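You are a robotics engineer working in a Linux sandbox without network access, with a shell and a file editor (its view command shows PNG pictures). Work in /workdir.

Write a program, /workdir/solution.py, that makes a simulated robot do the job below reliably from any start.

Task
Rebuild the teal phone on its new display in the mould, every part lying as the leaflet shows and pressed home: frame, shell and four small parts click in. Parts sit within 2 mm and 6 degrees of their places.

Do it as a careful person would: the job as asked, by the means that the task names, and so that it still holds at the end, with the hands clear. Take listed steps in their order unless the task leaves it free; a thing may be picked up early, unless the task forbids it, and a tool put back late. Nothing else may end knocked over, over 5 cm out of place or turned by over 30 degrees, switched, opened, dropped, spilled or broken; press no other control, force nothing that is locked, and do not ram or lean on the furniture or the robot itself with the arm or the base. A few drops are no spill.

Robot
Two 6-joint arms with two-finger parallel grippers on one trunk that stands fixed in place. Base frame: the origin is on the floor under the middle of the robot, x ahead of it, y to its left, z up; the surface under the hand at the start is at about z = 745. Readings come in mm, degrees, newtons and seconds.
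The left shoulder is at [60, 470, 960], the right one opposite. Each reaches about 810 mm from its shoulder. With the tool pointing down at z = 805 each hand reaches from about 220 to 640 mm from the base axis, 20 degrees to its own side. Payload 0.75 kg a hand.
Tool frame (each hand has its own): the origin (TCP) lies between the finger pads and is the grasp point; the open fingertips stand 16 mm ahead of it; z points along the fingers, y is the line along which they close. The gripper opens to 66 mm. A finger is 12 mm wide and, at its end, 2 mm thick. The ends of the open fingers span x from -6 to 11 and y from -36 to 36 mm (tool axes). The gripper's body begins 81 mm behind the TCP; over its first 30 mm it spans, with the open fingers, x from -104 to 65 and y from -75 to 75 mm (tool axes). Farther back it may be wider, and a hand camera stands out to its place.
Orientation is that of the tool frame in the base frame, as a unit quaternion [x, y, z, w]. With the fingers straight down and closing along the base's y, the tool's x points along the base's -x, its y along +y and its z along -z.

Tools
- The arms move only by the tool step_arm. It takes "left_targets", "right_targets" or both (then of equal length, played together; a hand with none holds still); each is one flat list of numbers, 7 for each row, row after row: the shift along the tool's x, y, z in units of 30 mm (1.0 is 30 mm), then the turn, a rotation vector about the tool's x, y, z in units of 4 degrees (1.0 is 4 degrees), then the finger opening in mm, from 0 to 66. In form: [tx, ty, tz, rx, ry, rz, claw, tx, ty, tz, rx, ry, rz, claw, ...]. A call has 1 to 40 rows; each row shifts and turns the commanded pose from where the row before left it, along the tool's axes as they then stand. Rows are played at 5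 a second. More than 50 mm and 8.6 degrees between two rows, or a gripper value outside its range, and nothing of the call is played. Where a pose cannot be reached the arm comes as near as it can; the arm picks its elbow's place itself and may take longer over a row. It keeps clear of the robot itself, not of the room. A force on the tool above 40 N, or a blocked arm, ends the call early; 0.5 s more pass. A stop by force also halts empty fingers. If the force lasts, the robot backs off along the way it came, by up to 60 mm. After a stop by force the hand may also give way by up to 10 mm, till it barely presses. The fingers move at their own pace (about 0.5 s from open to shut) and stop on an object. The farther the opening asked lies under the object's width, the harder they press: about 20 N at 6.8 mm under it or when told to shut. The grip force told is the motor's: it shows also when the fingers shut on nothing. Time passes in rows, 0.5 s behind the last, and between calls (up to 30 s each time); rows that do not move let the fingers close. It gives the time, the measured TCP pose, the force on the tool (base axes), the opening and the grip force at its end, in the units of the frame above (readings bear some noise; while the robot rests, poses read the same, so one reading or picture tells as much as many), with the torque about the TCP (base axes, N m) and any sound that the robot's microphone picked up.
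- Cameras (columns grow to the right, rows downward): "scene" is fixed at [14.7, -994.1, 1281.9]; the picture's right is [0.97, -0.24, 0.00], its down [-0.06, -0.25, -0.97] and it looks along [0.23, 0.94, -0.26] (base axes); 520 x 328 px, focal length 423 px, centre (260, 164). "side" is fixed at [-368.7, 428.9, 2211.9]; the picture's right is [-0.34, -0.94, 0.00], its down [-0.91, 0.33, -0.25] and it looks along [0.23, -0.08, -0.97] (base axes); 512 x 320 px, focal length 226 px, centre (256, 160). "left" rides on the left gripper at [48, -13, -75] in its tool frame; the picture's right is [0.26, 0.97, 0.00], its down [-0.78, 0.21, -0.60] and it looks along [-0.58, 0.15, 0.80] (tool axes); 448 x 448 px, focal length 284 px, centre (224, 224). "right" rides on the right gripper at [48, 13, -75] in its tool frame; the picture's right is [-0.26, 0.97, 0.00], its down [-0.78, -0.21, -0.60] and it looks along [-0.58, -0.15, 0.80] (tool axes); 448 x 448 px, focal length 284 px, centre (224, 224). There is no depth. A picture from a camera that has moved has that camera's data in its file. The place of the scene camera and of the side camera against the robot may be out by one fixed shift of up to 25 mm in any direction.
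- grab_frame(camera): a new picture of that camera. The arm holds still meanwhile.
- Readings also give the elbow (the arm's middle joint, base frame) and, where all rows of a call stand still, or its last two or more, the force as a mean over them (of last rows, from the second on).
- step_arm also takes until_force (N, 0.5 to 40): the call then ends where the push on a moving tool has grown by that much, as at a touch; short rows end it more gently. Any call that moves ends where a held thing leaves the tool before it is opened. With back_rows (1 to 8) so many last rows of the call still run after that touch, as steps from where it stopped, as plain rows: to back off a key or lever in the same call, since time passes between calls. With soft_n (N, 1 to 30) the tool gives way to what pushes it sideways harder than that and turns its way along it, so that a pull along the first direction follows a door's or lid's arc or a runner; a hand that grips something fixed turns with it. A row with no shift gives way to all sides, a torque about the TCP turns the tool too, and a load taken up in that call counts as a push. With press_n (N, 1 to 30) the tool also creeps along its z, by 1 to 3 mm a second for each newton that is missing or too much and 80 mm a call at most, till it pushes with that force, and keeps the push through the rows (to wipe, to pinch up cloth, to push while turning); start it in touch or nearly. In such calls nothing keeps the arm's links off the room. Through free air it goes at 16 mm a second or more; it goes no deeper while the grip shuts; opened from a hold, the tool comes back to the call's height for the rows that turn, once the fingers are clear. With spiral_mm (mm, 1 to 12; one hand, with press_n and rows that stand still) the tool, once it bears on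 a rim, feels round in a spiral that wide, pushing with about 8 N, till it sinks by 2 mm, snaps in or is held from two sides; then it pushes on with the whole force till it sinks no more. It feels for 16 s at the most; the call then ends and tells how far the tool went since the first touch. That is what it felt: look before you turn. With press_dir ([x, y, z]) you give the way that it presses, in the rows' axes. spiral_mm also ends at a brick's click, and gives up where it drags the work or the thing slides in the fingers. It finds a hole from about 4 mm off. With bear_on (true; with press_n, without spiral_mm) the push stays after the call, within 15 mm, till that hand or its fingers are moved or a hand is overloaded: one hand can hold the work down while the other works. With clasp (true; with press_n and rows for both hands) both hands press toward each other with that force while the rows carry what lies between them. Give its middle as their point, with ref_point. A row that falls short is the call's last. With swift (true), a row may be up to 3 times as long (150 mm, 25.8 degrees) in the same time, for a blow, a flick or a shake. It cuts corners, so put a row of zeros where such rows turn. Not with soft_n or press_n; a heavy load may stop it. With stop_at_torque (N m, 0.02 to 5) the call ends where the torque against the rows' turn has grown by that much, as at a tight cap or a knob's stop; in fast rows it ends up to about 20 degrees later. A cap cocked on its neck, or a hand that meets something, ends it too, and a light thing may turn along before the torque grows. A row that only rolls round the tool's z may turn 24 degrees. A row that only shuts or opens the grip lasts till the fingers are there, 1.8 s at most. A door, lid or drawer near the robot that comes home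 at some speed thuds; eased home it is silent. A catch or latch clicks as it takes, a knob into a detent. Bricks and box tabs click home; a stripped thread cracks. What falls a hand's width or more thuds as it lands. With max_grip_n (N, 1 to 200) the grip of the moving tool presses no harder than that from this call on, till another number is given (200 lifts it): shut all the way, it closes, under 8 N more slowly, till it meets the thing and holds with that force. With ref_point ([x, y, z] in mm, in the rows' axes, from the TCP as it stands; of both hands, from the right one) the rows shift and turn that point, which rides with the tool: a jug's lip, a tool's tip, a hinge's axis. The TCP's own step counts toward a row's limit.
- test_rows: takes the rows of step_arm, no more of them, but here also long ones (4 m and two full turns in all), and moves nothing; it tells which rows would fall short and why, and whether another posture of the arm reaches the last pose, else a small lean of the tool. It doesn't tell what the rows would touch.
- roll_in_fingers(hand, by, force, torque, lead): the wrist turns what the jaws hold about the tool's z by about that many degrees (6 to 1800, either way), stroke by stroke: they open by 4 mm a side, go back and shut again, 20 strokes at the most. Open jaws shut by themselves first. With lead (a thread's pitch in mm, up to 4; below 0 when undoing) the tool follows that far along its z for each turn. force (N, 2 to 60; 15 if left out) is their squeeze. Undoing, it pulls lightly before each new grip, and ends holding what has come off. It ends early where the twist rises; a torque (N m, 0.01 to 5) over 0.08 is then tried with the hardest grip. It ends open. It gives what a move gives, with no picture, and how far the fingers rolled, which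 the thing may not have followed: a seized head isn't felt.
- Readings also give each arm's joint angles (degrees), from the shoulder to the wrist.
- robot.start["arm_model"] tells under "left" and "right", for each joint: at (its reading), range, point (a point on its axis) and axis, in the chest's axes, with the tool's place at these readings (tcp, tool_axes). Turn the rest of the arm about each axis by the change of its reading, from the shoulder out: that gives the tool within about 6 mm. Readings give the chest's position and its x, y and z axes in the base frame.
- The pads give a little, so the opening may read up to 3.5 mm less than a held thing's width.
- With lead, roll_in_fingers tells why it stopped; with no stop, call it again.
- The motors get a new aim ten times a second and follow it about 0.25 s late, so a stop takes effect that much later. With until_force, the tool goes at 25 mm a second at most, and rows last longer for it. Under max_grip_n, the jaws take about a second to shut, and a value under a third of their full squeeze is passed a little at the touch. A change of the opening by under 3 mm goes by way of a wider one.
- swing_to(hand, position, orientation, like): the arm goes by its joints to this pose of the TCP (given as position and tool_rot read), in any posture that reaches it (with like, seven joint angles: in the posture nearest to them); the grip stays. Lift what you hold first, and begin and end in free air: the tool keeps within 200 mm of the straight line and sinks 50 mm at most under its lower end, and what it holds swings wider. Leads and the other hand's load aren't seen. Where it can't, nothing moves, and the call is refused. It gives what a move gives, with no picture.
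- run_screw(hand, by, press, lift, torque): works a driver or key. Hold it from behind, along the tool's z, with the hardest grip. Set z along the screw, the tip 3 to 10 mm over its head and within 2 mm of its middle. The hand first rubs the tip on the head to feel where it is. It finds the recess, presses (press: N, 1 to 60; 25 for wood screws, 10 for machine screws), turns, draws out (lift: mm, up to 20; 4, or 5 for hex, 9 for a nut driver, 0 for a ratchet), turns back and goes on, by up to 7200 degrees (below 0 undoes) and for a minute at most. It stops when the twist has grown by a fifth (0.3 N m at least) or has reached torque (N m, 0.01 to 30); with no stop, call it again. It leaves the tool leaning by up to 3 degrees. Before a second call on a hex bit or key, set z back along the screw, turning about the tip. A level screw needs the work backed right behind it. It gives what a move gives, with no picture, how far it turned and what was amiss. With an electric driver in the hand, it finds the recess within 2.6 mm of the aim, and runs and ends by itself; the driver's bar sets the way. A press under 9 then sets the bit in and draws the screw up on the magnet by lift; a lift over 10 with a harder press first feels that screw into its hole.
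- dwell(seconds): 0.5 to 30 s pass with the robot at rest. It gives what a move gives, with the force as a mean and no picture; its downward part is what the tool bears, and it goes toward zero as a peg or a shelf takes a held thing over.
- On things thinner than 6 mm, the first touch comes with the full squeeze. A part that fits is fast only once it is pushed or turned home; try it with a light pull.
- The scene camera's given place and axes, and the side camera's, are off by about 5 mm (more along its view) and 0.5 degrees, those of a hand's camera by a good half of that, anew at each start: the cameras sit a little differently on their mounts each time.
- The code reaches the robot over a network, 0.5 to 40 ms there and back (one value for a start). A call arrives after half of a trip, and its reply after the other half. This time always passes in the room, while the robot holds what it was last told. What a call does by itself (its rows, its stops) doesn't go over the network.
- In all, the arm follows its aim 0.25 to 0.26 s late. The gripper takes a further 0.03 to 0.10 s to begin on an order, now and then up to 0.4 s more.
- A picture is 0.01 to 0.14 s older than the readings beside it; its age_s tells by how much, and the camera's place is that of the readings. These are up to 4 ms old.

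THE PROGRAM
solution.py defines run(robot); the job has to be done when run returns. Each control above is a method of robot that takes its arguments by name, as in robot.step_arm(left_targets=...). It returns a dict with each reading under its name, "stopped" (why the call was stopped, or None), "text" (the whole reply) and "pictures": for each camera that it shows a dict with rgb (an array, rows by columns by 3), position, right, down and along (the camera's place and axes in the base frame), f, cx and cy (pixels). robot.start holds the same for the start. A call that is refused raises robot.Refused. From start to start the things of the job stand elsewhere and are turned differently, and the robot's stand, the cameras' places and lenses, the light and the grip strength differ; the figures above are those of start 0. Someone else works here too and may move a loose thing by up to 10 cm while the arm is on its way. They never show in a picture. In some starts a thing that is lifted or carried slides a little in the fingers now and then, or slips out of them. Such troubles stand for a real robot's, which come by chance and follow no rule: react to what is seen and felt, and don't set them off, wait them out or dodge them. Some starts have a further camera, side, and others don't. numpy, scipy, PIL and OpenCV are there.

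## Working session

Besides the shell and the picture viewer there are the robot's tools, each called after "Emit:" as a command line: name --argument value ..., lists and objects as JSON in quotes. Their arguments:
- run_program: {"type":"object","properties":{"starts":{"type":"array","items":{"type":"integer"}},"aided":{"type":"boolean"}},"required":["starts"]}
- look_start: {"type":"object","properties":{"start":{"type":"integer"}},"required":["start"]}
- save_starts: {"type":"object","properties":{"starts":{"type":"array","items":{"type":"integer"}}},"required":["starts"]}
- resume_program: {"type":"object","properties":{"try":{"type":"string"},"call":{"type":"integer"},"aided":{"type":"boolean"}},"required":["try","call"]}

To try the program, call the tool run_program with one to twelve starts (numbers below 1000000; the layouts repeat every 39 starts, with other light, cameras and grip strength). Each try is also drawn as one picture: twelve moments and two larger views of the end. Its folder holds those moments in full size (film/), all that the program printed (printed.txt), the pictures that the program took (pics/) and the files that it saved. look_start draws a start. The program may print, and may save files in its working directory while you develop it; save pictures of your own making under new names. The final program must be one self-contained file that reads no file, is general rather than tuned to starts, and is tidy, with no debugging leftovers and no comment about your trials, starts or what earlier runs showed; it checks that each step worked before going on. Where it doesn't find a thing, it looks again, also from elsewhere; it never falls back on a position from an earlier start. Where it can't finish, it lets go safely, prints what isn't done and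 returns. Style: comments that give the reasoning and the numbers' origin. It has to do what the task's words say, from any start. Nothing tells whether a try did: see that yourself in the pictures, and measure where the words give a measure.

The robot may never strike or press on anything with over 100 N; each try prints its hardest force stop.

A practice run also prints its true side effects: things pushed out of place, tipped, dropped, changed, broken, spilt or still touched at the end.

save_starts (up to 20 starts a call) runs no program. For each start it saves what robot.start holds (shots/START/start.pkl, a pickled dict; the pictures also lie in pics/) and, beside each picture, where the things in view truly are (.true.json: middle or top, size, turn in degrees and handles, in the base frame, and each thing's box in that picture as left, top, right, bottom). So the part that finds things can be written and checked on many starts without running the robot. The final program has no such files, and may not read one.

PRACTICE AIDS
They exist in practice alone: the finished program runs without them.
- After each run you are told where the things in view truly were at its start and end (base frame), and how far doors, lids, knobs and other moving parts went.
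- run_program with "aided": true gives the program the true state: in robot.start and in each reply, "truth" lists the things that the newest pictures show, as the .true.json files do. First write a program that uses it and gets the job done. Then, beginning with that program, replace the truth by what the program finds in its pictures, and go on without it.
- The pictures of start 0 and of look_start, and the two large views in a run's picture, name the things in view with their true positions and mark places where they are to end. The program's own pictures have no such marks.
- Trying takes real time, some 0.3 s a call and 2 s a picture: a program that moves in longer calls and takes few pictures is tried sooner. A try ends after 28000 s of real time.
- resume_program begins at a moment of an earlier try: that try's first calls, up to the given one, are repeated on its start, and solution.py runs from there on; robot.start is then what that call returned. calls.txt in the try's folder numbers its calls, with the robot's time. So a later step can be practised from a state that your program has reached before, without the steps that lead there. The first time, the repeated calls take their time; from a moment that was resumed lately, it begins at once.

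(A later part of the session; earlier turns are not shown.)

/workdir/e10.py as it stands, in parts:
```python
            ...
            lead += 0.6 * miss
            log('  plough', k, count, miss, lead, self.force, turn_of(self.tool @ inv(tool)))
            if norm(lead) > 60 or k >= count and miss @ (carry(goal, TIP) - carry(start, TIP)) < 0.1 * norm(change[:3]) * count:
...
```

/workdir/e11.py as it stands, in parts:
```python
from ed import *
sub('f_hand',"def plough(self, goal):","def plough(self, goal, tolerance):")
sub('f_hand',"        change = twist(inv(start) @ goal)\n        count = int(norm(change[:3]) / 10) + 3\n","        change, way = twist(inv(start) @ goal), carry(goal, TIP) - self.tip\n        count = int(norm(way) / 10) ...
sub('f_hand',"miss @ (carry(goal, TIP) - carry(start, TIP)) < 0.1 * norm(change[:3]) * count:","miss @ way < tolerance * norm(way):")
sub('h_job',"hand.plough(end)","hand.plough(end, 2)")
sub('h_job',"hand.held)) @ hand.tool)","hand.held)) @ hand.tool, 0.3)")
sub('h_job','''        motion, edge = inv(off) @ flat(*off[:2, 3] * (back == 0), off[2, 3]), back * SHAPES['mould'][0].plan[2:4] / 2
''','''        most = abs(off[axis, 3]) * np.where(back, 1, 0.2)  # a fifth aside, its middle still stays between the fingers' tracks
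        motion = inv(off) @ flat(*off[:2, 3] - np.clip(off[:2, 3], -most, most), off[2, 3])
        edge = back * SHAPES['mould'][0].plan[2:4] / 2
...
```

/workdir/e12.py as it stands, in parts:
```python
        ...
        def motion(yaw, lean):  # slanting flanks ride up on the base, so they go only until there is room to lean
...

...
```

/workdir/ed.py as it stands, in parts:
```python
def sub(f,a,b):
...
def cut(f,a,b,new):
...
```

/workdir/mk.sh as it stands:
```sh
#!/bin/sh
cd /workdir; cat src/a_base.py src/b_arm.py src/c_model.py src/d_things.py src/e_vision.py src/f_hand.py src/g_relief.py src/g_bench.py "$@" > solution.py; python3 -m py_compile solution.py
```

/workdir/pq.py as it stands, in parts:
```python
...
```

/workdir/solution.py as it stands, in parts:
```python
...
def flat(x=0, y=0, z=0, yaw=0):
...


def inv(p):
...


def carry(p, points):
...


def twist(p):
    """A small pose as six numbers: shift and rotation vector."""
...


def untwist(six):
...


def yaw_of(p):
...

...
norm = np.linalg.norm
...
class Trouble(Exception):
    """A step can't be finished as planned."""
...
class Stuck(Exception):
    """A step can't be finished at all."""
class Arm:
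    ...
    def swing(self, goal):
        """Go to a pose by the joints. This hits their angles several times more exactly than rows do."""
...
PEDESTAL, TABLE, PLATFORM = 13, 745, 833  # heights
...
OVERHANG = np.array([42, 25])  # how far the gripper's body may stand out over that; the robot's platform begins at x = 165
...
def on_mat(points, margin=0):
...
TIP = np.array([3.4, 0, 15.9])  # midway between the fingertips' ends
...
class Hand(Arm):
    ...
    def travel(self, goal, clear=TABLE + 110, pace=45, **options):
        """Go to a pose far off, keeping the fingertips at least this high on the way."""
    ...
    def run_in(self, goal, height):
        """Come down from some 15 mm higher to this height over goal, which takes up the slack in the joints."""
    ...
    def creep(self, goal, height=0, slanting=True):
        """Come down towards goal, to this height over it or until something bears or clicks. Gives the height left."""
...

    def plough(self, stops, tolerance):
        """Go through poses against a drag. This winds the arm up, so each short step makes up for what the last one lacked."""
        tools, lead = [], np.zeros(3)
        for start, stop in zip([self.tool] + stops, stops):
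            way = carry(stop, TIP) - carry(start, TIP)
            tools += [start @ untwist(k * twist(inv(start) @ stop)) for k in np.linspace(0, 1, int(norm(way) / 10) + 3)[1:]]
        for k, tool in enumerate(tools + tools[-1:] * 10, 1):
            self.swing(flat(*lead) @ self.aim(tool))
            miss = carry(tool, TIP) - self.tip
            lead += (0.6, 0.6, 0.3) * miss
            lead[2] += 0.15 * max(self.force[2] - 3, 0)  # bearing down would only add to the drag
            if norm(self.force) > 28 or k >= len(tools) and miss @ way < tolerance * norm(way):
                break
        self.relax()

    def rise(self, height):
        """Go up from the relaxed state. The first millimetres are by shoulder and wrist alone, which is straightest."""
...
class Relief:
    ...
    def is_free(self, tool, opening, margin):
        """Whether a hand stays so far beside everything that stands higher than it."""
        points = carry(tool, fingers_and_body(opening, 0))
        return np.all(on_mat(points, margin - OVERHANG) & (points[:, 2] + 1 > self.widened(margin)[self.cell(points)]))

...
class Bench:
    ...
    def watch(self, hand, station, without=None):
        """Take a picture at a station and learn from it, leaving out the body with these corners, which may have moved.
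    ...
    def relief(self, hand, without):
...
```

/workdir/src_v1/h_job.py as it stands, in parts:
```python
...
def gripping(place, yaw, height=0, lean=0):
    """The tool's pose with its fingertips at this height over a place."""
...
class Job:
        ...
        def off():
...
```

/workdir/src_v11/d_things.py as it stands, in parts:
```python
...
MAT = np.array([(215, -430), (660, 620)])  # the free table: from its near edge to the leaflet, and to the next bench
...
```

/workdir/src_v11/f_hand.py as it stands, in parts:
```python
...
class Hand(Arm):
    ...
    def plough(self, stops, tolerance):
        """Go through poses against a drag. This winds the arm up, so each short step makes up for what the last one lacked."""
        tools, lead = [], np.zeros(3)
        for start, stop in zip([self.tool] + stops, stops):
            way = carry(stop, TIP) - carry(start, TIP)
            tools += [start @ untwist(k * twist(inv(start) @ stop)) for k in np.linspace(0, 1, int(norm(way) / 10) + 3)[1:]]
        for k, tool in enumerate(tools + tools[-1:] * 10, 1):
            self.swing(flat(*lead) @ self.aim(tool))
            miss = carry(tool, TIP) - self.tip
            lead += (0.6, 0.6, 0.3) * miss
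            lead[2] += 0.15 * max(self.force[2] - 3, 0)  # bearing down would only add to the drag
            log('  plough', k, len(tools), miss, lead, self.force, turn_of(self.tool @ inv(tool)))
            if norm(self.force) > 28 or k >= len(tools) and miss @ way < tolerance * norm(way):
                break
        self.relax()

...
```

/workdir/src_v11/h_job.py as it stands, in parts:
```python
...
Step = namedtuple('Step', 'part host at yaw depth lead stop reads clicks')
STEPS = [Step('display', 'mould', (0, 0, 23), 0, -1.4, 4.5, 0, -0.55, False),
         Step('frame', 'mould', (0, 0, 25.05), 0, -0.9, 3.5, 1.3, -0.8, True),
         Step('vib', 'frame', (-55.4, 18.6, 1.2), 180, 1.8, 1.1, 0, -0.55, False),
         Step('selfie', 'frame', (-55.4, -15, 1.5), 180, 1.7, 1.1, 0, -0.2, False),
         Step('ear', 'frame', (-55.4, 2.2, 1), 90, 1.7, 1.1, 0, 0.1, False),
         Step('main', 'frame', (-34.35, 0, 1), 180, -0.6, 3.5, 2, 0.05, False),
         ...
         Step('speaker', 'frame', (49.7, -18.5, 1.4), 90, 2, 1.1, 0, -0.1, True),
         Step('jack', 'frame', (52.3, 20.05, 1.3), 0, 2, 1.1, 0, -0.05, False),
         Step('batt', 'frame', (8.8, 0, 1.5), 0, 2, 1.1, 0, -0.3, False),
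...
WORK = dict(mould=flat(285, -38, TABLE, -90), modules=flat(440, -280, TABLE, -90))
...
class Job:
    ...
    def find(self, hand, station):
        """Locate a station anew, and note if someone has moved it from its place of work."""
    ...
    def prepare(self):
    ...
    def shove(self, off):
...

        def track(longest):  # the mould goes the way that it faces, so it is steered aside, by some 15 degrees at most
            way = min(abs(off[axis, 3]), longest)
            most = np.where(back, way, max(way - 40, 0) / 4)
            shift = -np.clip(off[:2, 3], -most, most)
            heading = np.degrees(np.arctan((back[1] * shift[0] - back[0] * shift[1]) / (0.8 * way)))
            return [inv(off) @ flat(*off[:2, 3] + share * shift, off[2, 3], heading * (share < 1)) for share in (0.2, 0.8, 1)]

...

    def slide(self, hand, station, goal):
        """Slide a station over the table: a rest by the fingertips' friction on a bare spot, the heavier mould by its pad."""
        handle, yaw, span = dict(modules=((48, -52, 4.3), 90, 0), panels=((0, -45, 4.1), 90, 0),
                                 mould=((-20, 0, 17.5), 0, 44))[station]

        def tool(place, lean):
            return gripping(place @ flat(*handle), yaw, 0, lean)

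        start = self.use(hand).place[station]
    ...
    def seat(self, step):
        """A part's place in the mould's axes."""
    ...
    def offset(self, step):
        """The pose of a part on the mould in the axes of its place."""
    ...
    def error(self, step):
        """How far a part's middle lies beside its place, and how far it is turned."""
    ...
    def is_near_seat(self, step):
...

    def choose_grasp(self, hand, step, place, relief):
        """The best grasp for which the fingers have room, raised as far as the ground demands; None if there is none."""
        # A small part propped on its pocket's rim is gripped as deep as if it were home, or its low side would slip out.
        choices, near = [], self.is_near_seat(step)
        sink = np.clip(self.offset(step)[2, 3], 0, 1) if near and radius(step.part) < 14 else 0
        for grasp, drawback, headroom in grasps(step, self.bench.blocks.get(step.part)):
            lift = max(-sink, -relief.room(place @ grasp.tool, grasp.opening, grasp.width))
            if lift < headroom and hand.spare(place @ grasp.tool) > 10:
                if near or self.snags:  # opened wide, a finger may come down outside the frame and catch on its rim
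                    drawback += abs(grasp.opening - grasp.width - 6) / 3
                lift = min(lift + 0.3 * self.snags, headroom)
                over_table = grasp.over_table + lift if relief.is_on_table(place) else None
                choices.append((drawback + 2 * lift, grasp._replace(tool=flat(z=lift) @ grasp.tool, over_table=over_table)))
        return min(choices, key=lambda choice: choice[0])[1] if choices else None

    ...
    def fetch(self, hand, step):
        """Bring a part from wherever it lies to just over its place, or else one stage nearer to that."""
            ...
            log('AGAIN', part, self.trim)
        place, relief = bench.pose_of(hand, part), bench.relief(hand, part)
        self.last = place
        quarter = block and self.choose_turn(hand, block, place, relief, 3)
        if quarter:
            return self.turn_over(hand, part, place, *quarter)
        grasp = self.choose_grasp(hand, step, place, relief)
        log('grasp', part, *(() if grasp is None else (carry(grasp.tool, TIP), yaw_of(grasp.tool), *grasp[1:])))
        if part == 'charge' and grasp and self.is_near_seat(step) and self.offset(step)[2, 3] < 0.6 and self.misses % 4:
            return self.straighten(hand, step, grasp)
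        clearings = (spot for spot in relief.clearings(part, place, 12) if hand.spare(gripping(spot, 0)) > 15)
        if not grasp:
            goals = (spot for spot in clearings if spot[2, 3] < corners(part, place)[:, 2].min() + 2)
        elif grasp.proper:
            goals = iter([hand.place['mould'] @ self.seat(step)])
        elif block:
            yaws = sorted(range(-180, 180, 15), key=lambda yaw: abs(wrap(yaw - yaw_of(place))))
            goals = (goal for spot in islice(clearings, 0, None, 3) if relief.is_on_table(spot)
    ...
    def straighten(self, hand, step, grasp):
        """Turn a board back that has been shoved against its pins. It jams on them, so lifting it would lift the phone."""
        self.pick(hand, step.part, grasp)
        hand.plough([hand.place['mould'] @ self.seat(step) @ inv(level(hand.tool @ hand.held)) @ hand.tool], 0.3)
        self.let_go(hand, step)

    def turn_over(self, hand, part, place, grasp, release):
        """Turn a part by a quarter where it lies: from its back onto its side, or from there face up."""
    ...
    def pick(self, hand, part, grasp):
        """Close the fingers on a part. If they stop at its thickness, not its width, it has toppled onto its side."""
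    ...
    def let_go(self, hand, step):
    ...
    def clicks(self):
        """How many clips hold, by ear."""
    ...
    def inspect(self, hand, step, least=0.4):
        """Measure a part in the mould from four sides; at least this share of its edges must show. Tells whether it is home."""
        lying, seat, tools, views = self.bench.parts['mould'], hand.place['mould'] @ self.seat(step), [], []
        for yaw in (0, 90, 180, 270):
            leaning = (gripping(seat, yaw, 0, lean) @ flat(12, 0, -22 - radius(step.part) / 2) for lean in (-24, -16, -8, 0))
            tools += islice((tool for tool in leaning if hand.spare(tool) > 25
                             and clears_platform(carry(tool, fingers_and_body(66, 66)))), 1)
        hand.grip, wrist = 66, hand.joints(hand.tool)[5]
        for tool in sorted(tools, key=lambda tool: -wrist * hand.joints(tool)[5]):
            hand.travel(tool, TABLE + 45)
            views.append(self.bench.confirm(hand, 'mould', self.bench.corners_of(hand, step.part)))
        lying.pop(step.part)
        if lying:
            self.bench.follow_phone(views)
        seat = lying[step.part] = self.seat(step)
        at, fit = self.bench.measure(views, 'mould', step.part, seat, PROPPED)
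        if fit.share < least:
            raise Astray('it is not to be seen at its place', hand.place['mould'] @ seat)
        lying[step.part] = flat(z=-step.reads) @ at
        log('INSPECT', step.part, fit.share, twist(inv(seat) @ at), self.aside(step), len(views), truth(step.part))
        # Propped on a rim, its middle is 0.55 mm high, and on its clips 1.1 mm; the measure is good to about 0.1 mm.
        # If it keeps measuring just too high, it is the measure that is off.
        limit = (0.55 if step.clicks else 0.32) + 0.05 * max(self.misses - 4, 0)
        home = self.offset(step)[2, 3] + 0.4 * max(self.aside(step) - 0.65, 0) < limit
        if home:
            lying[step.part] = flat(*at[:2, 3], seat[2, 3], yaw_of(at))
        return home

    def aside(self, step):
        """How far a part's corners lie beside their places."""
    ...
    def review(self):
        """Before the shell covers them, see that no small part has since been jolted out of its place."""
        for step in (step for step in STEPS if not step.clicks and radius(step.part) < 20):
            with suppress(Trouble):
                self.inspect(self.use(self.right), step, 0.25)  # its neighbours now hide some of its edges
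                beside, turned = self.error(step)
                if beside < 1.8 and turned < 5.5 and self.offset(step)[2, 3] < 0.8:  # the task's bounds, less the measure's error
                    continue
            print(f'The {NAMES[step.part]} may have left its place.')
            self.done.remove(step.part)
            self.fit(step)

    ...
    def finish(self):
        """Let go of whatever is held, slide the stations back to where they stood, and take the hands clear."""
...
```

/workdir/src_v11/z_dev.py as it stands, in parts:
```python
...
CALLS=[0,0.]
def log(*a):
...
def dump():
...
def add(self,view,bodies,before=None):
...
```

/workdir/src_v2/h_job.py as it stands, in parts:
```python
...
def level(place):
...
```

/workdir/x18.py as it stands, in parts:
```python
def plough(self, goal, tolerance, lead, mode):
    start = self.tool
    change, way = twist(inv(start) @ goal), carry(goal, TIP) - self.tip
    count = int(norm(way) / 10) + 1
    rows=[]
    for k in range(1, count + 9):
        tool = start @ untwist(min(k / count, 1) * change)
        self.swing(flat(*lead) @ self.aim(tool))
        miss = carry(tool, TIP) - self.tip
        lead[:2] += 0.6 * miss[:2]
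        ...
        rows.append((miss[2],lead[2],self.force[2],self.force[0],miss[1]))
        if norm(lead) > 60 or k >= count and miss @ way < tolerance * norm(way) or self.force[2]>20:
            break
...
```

```bash
cd /workdir && grep -h opened runs/038_start3*/log.txt | tr '\n' ';'; echo; grep -n -B6 -A3 "'opened'" src_v9/h_job.py; python3 pq.py 4 3 150,190,290,330 042_165:948,980 042_164:$(python3 - <<'E'
print(1)
E
) 2>/dev/null; python3 pq.py 5 2 150,170,300,320 042_165:948,971,980,1123
```

```text
152 137s opened 7.10;286 245s opened 7.00;384 340s opened 4.20;453 401s opened 4.10;169 150s opened 6.90;254 226s opened 7.20;398 388s opened 4.20;468 448s opened 4.00;573 588s opened 4.40;613 633s opened 4.40;652 676s opened 4.00;
444-            in_guides = aside < 1 and high < 0.6 and step.stop < step.lead
445-            if self.clicks() > clicks or aside < 0.4 or in_guides or not tries_left:
446-                break
447-            hand.rise(24)
448-        hand.part = None
449-        hand.fingers(hand.span + (4 if hand.span < 20 else 7))  # any wider, they would shove a small part's neighbours
450:        log('opened', hand.opening - hand.span)
451-        self.bench.parts['mould'][step.part] = self.seat(step)
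452-        hand.rise(22)
453-
```

View /workdir/v/a.png

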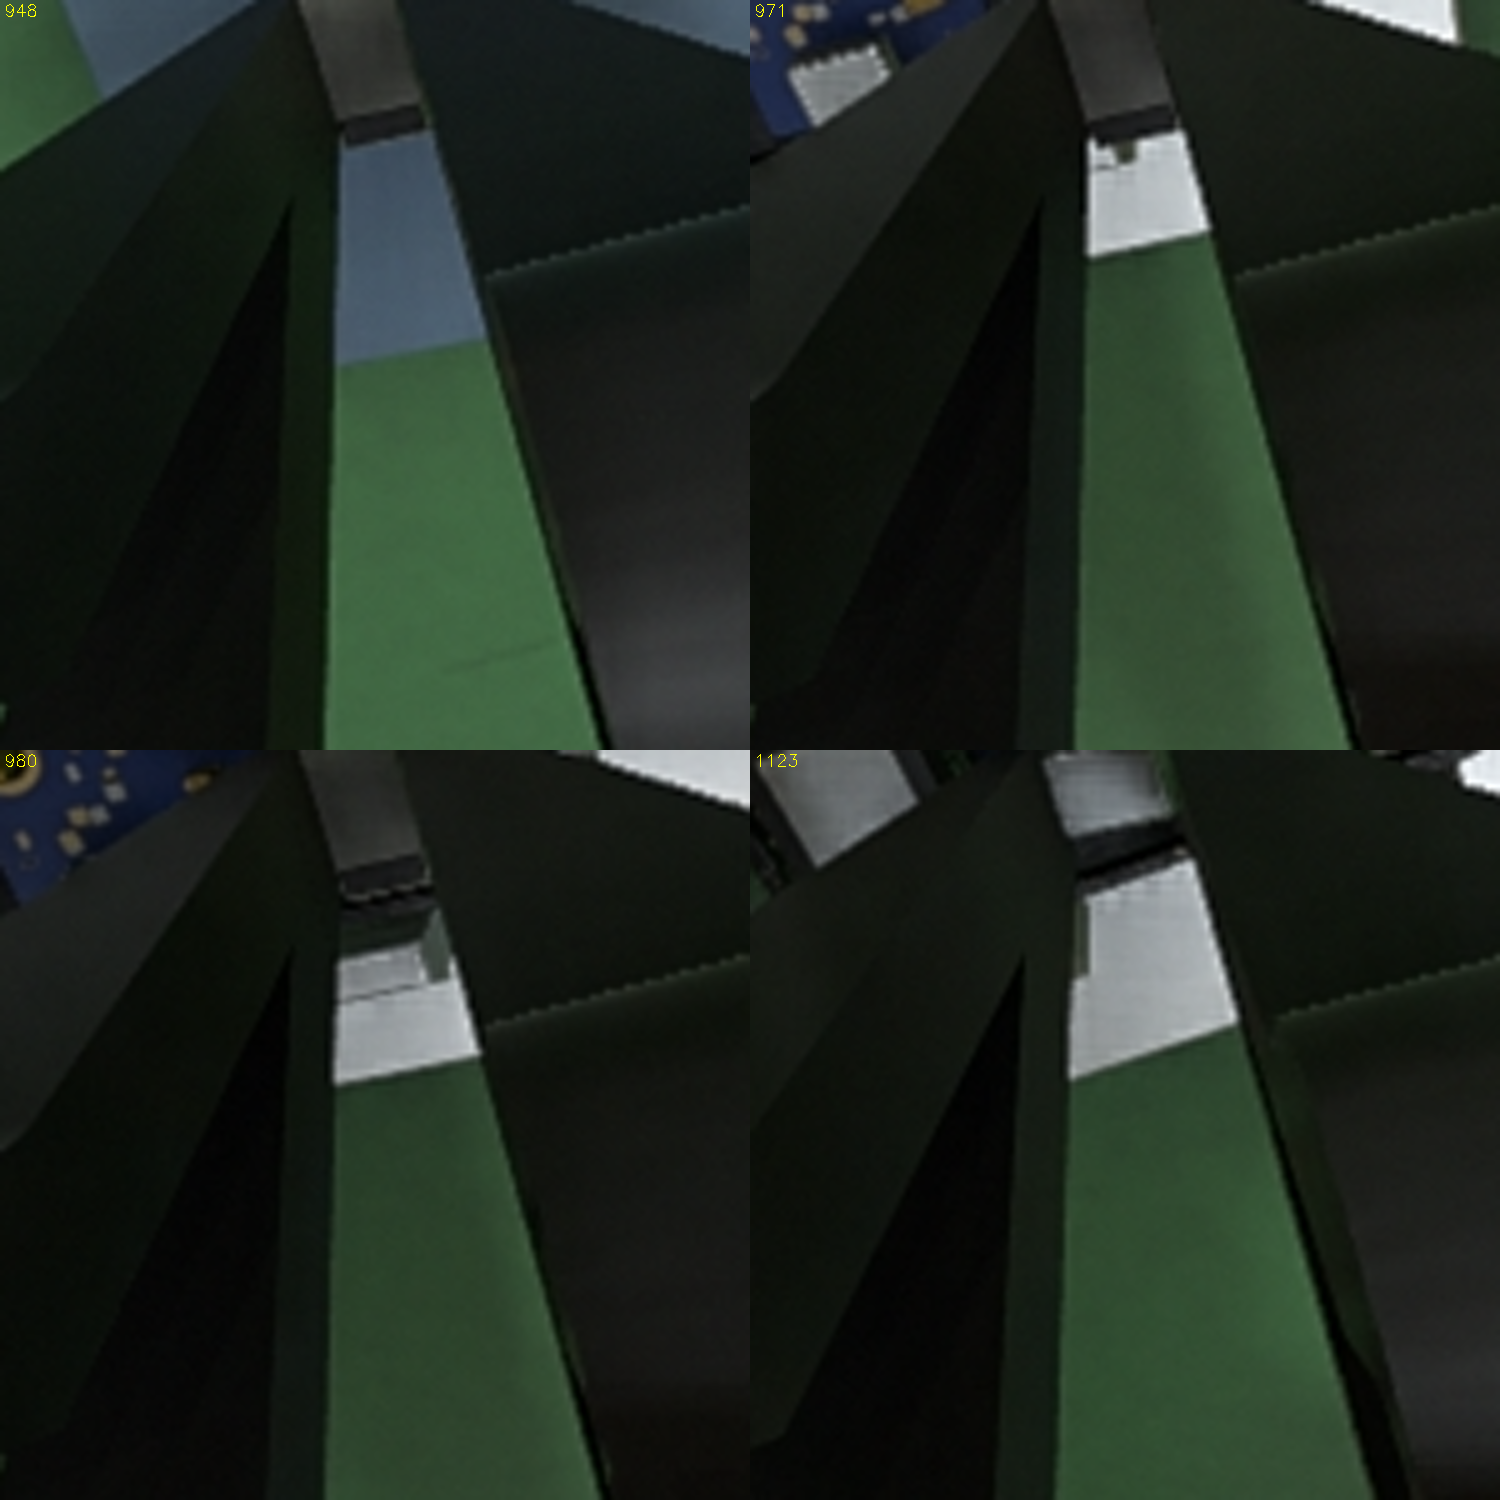

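```bash
cd /workdir && cat > e14.py <<'E'
from ed import *
cut('h_job','        def track(longest):','    def slide(self','''        def motion(longest):
            return inv(off) @ flat(*off[:2, 3] - back * min(abs(off[axis, 3]), longest), off[2, 3])

        def tools(hand, yaw, lean, longest):  # the fingers' flanks meet the base when their tips' middle is 6 mm from it
            return [gripping(hand.place['mould'] @ place @ flat(*edge + gap * back), yaw, 6, lean)
                    for place, gap in ((np.eye(4), 16), (motion(longest), 6))]

        def merit(plan):  # slanting flanks ride up on the base, so they go only until there is room to lean
            (hand, yaw, lean, longest), (start, end) = plan, tools(*plan)
            spare, slant = min(hand.spare(start), hand.spare(end), 30), abs(lean - upright[yaw])
            fit = spare > 8 and (slant <= 5 or longest < 70) and reliefs[hand].is_free(start, 66, 2)
            return spare - slant / 2 + longest / 20 if fit else -np.inf

        reliefs = {hand: self.bench.relief(hand, None) for hand in (self.left, self.right)}
        plan = max(product(reliefs, upright, range(-20, 21, 5), (60, 160, 320)), key=merit)
        if merit(plan) == -np.inf:
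            log('NO SHOVE', off[:2, 3])
            return
        hand = self.use(plan[0])
        if 'mould' in hand.unsure:
            self.find(hand, 'mould')
        hand.grip = 66
        hand.travel(flat(z=50) @ tools(*plan)[0])
        self.bench.watch(hand, 'mould')
        start, end = tools(*plan)
        hand.run_in(start, 14)
        left = hand.creep(start)
        log('shove', hand.side, plan[1:], merit(plan), off[:2, 3], yaw_of(off), left, hand.tip)
        for either in reliefs:
            either.unsure.add('mould')
        if left > 2:
            raise Trouble('something is in the way beside the mould')
        hand.plough(end, 2)
        hand.rise(50)
        for either in reliefs:
            either.place['mould'] = either.place['mould'] @ motion(plan[-1])

''')
cut('f_hand','    def plough(self','            self.swing(flat(*lead)','''    def plough(self, goal, tolerance):
        """Go to a pose against a drag. This winds the arm up, so each short step makes up for what the last one lacked."""
        start, lead = self.tool, np.zeros(3)
        change, way = twist(inv(start) @ goal), carry(goal, TIP) - self.tip
        count = int(norm(way) / 10) + 3
        for k in range(1, count + 12):
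            tool = start @ untwist(min(k / count, 1) * change)
''')
sub('f_hand',"log('  plough', k, len(tools),","log('  plough', k, count,")
sub('f_hand',"k >= len(tools) and","k >= count and")
sub('g_relief',"        return np.all(on_mat(points, margin - OVERHANG) & (points[:, 2] + 1 >","        points = points[points[:, 2] < PLATFORM + 10 + margin]\n        return np.all(on_mat(points, margin - OVERHANG) & (points[:, 2] + 1 >")
sub('h_job',"Step('jack', 'frame', (52.3, 20.05, 1.3), 0, 2, 1.1, 0, -0.05, False),","Step('jack', 'frame', (52.3, 20.05, 1.3), 90, 2, 1.1, 0, -0.05, False),  # by its ends, clear of the charging board")
sub('h_job','''    def choose_grasp(self''','''    def is_in_bounds(self, step):
        beside, turned = self.error(step)
        return beside < 1.8 and turned < 5.7  # the task's bounds, less the measure's error

    def choose_grasp(self''')
sub('h_job','''                beside, turned = self.error(step)
                if beside < 1.8 and turned < 5.5 and self.offset(step)[2, 3] < 0.8:  # the task's bounds, less the measure's error
''','''                if self.is_in_bounds(step) and self.offset(step)[2, 3] < 0.8:
''')
sub('h_job',"        home = self.offset(step)[2, 3] + 0.4 * max(self.aside(step) - 0.65, 0) < limit\n",
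"        play = 2 if step.part == 'charge' else 0.65  # that board has pins instead of a pocket, and turns on them\n        home = self.offset(step)[2, 3] + 0.4 * max(self.aside(step) - play, 0) < limit and self.is_in_bounds(step)\n")
sub('h_job',"        if part == 'charge' and grasp and self.is_near_seat(step) and self.offset(step)[2, 3] < 0.6 and self.misses % 4:\n",
"        if part == 'charge' and self.is_near_seat(step) and self.offset(step)[2, 3] < 0.6 and self.error(step)[1] > 3.5:\n")
cut('h_job',"        self.pick(hand, step.part, grasp)\n        hand.plough(","        self.let_go(hand, step)\n\n    def turn_over",'''        if not grasp or self.misses > 8:
            raise Stuck('the charging board is jammed on its pins')
        beyond = self.seat(step) @ flat(yaw=-yaw_of(self.offset(step)))  # wrist and pads give by about as much
        self.pick(hand, step.part, grasp)
        hand.plough(hand.place['mould'] @ beyond @ inv(level(hand.tool @ hand.held)) @ hand.tool, 0.3)
''')
E
python3 e14.py && cat > x20.py <<'E'
def run(robot):
  try:
    J=Job(robot);S={s.part:s for s in STEPS};STEPS[:]=[S[p] for p in('display','frame','charge','jack')]
    if int(robot.start['left_position'][0])%3==0:WORK['mould']=flat(268,-38,TABLE,-90);log('NEAR')
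    try:
        J.prepare()
        for step in STEPS:J.fit(step);log('DONE',step.part,J.misses)
        hand=J.right;step=S['jack']
        while CALLS[0]<600:
            J.done.remove('jack');J.trim=np.zeros(2)
            try:J.fetch(hand,step)
            except Trouble as e:log('TROUBLE',e);break
            J.fit(step);log('DONE',step.part,J.misses)
        J.inspect(hand,S['charge'])
    except (Stuck,Trouble) as e:log('STUCK',repr(e))
    log('FINISH');J.finish();log('FINISHED',J.clicks(),len(J.done))
  except (Trouble,Stuck) as e:log('STUCK',repr(e))
  except Exception:
    import traceback;log('CRASH',traceback.format_exc())
  finally:dump()
_use=Job.use
def use(self,hand):
    if CALLS[0]>720 and hand and not getattr(self,'over',0):self.over=1;raise Stuck('test time')
    return _use(self,hand)
Job.use=use
_fin=Job.finish
def fin(self):
    self.over=1;self.home.pop('modules',None);self.home.pop('panels',None);_fin(self)
Job.finish=fin
E
./mk.sh src/h_job.py src/z_dev.py x20.py && grep -n -A10 "def straighten" solution.py && python3 t_off2.py
```

```text
1672:    def straighten(self, hand, step, grasp):
1673-        """Turn a board back that has been shoved against its pins. It jams on them, so lifting it would lift the phone."""
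1674-        if not grasp or self.misses > 8:
1675-            raise Stuck('the charging board is jammed on its pins')
1676-        beyond = self.seat(step) @ flat(yaw=-yaw_of(self.offset(step)))  # wrist and pads give by about as much
1677-        self.pick(hand, step.part, grasp)
1678-        hand.plough(hand.place['mould'] @ beyond @ inv(level(hand.tool @ hand.held)) @ hand.tool, 0.3)
1679-        self.let_go(hand, step)
1680-
1681-    def turn_over(self, hand, part, place, grasp, release):
1682-        """Turn a part by a quarter where it lies: from its back onto its side, or from there face up."""
(285, -38, -87) (510, 105, -90)
   right [ 290. -142.  801.] [-0.05  0.98  0.17] [-0.01  0.17 -0.98] [ 51.  19. 115.  11.  39. 130.]
(268, -50, -87) (510, 155, -90)
   right [ 273. -154.  801.] [-0.05  0.98  0.17] [-0.01  0.17 -0.98] [ 52.  17. 120.  11.  36. 130.]
(300, 105, -90) (510, 105, -90)
   left [231. 105. 801.] [ 1.    0.   -0.09] [-0.09 -0.   -1.  ] [-63.  25. 105.  -6.  53. 121.]
(310, 100, -90) (545, 105, -90)
   left [241. 100. 801.] [ 1.    0.   -0.09] [-0.09 -0.   -1.  ] [-62.  26. 103.  -5.  54. 121.]
(262, 155, -92) (510, 155, -90)
   left [193. 157. 801.] [ 0.98 -0.03 -0.17] [-0.17  0.01 -0.98] [-62.  17. 118. -11.  50. 128.]
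(350, 20, -70) (285, -38, -90)
   left [415.  44. 801.] [-0.93 -0.34  0.17] [-0.16 -0.06 -0.98] [-46.  54.  50.  -9.  80. -64.]
(285, 20, -90) (285, -38, -90)
   left [285. 124. 801.] [ 0.   -0.98  0.17] [ 0.   -0.17 -0.98] [ -54.   21.  113.   -9.   39. -137.]
(500, 80, -90) (510, 105, -90)
NO SHOVE [25.0 -10.0]
```

```bash
cd /workdir && python3 - <<'E'
from ed import *
sub('g_relief',"points = points[points[:, 2] < PLATFORM + 10 + margin]\n","points = points[(points[:, 0] > MAT[0, 0]) | (points[:, 2] < PLATFORM + 10 + margin)]  # the others clear the platform\n")
E
./mk.sh src/h_job.py src/z_dev.py x20.py && python3 t_off2.py | head -6
```

```text
(285, -38, -87) (510, 105, -90)
   right [ 290. -142.  801.] [-0.05  0.98  0.17] [-0.01  0.17 -0.98] [ 51.  19. 115.  11.  39. 130.]
(268, -50, -87) (510, 155, -90)
   right [ 273. -154.  801.] [-0.05  0.98  0.17] [-0.01  0.17 -0.98] [ 52.  17. 120.  11.  36. 130.]
(300, 105, -90) (510, 105, -90)
   left [231. 105. 801.] [ 1.    0.   -0.09] [-0.09 -0.   -1.  ] [-63.  25. 105.  -6.  53. 121.]
```

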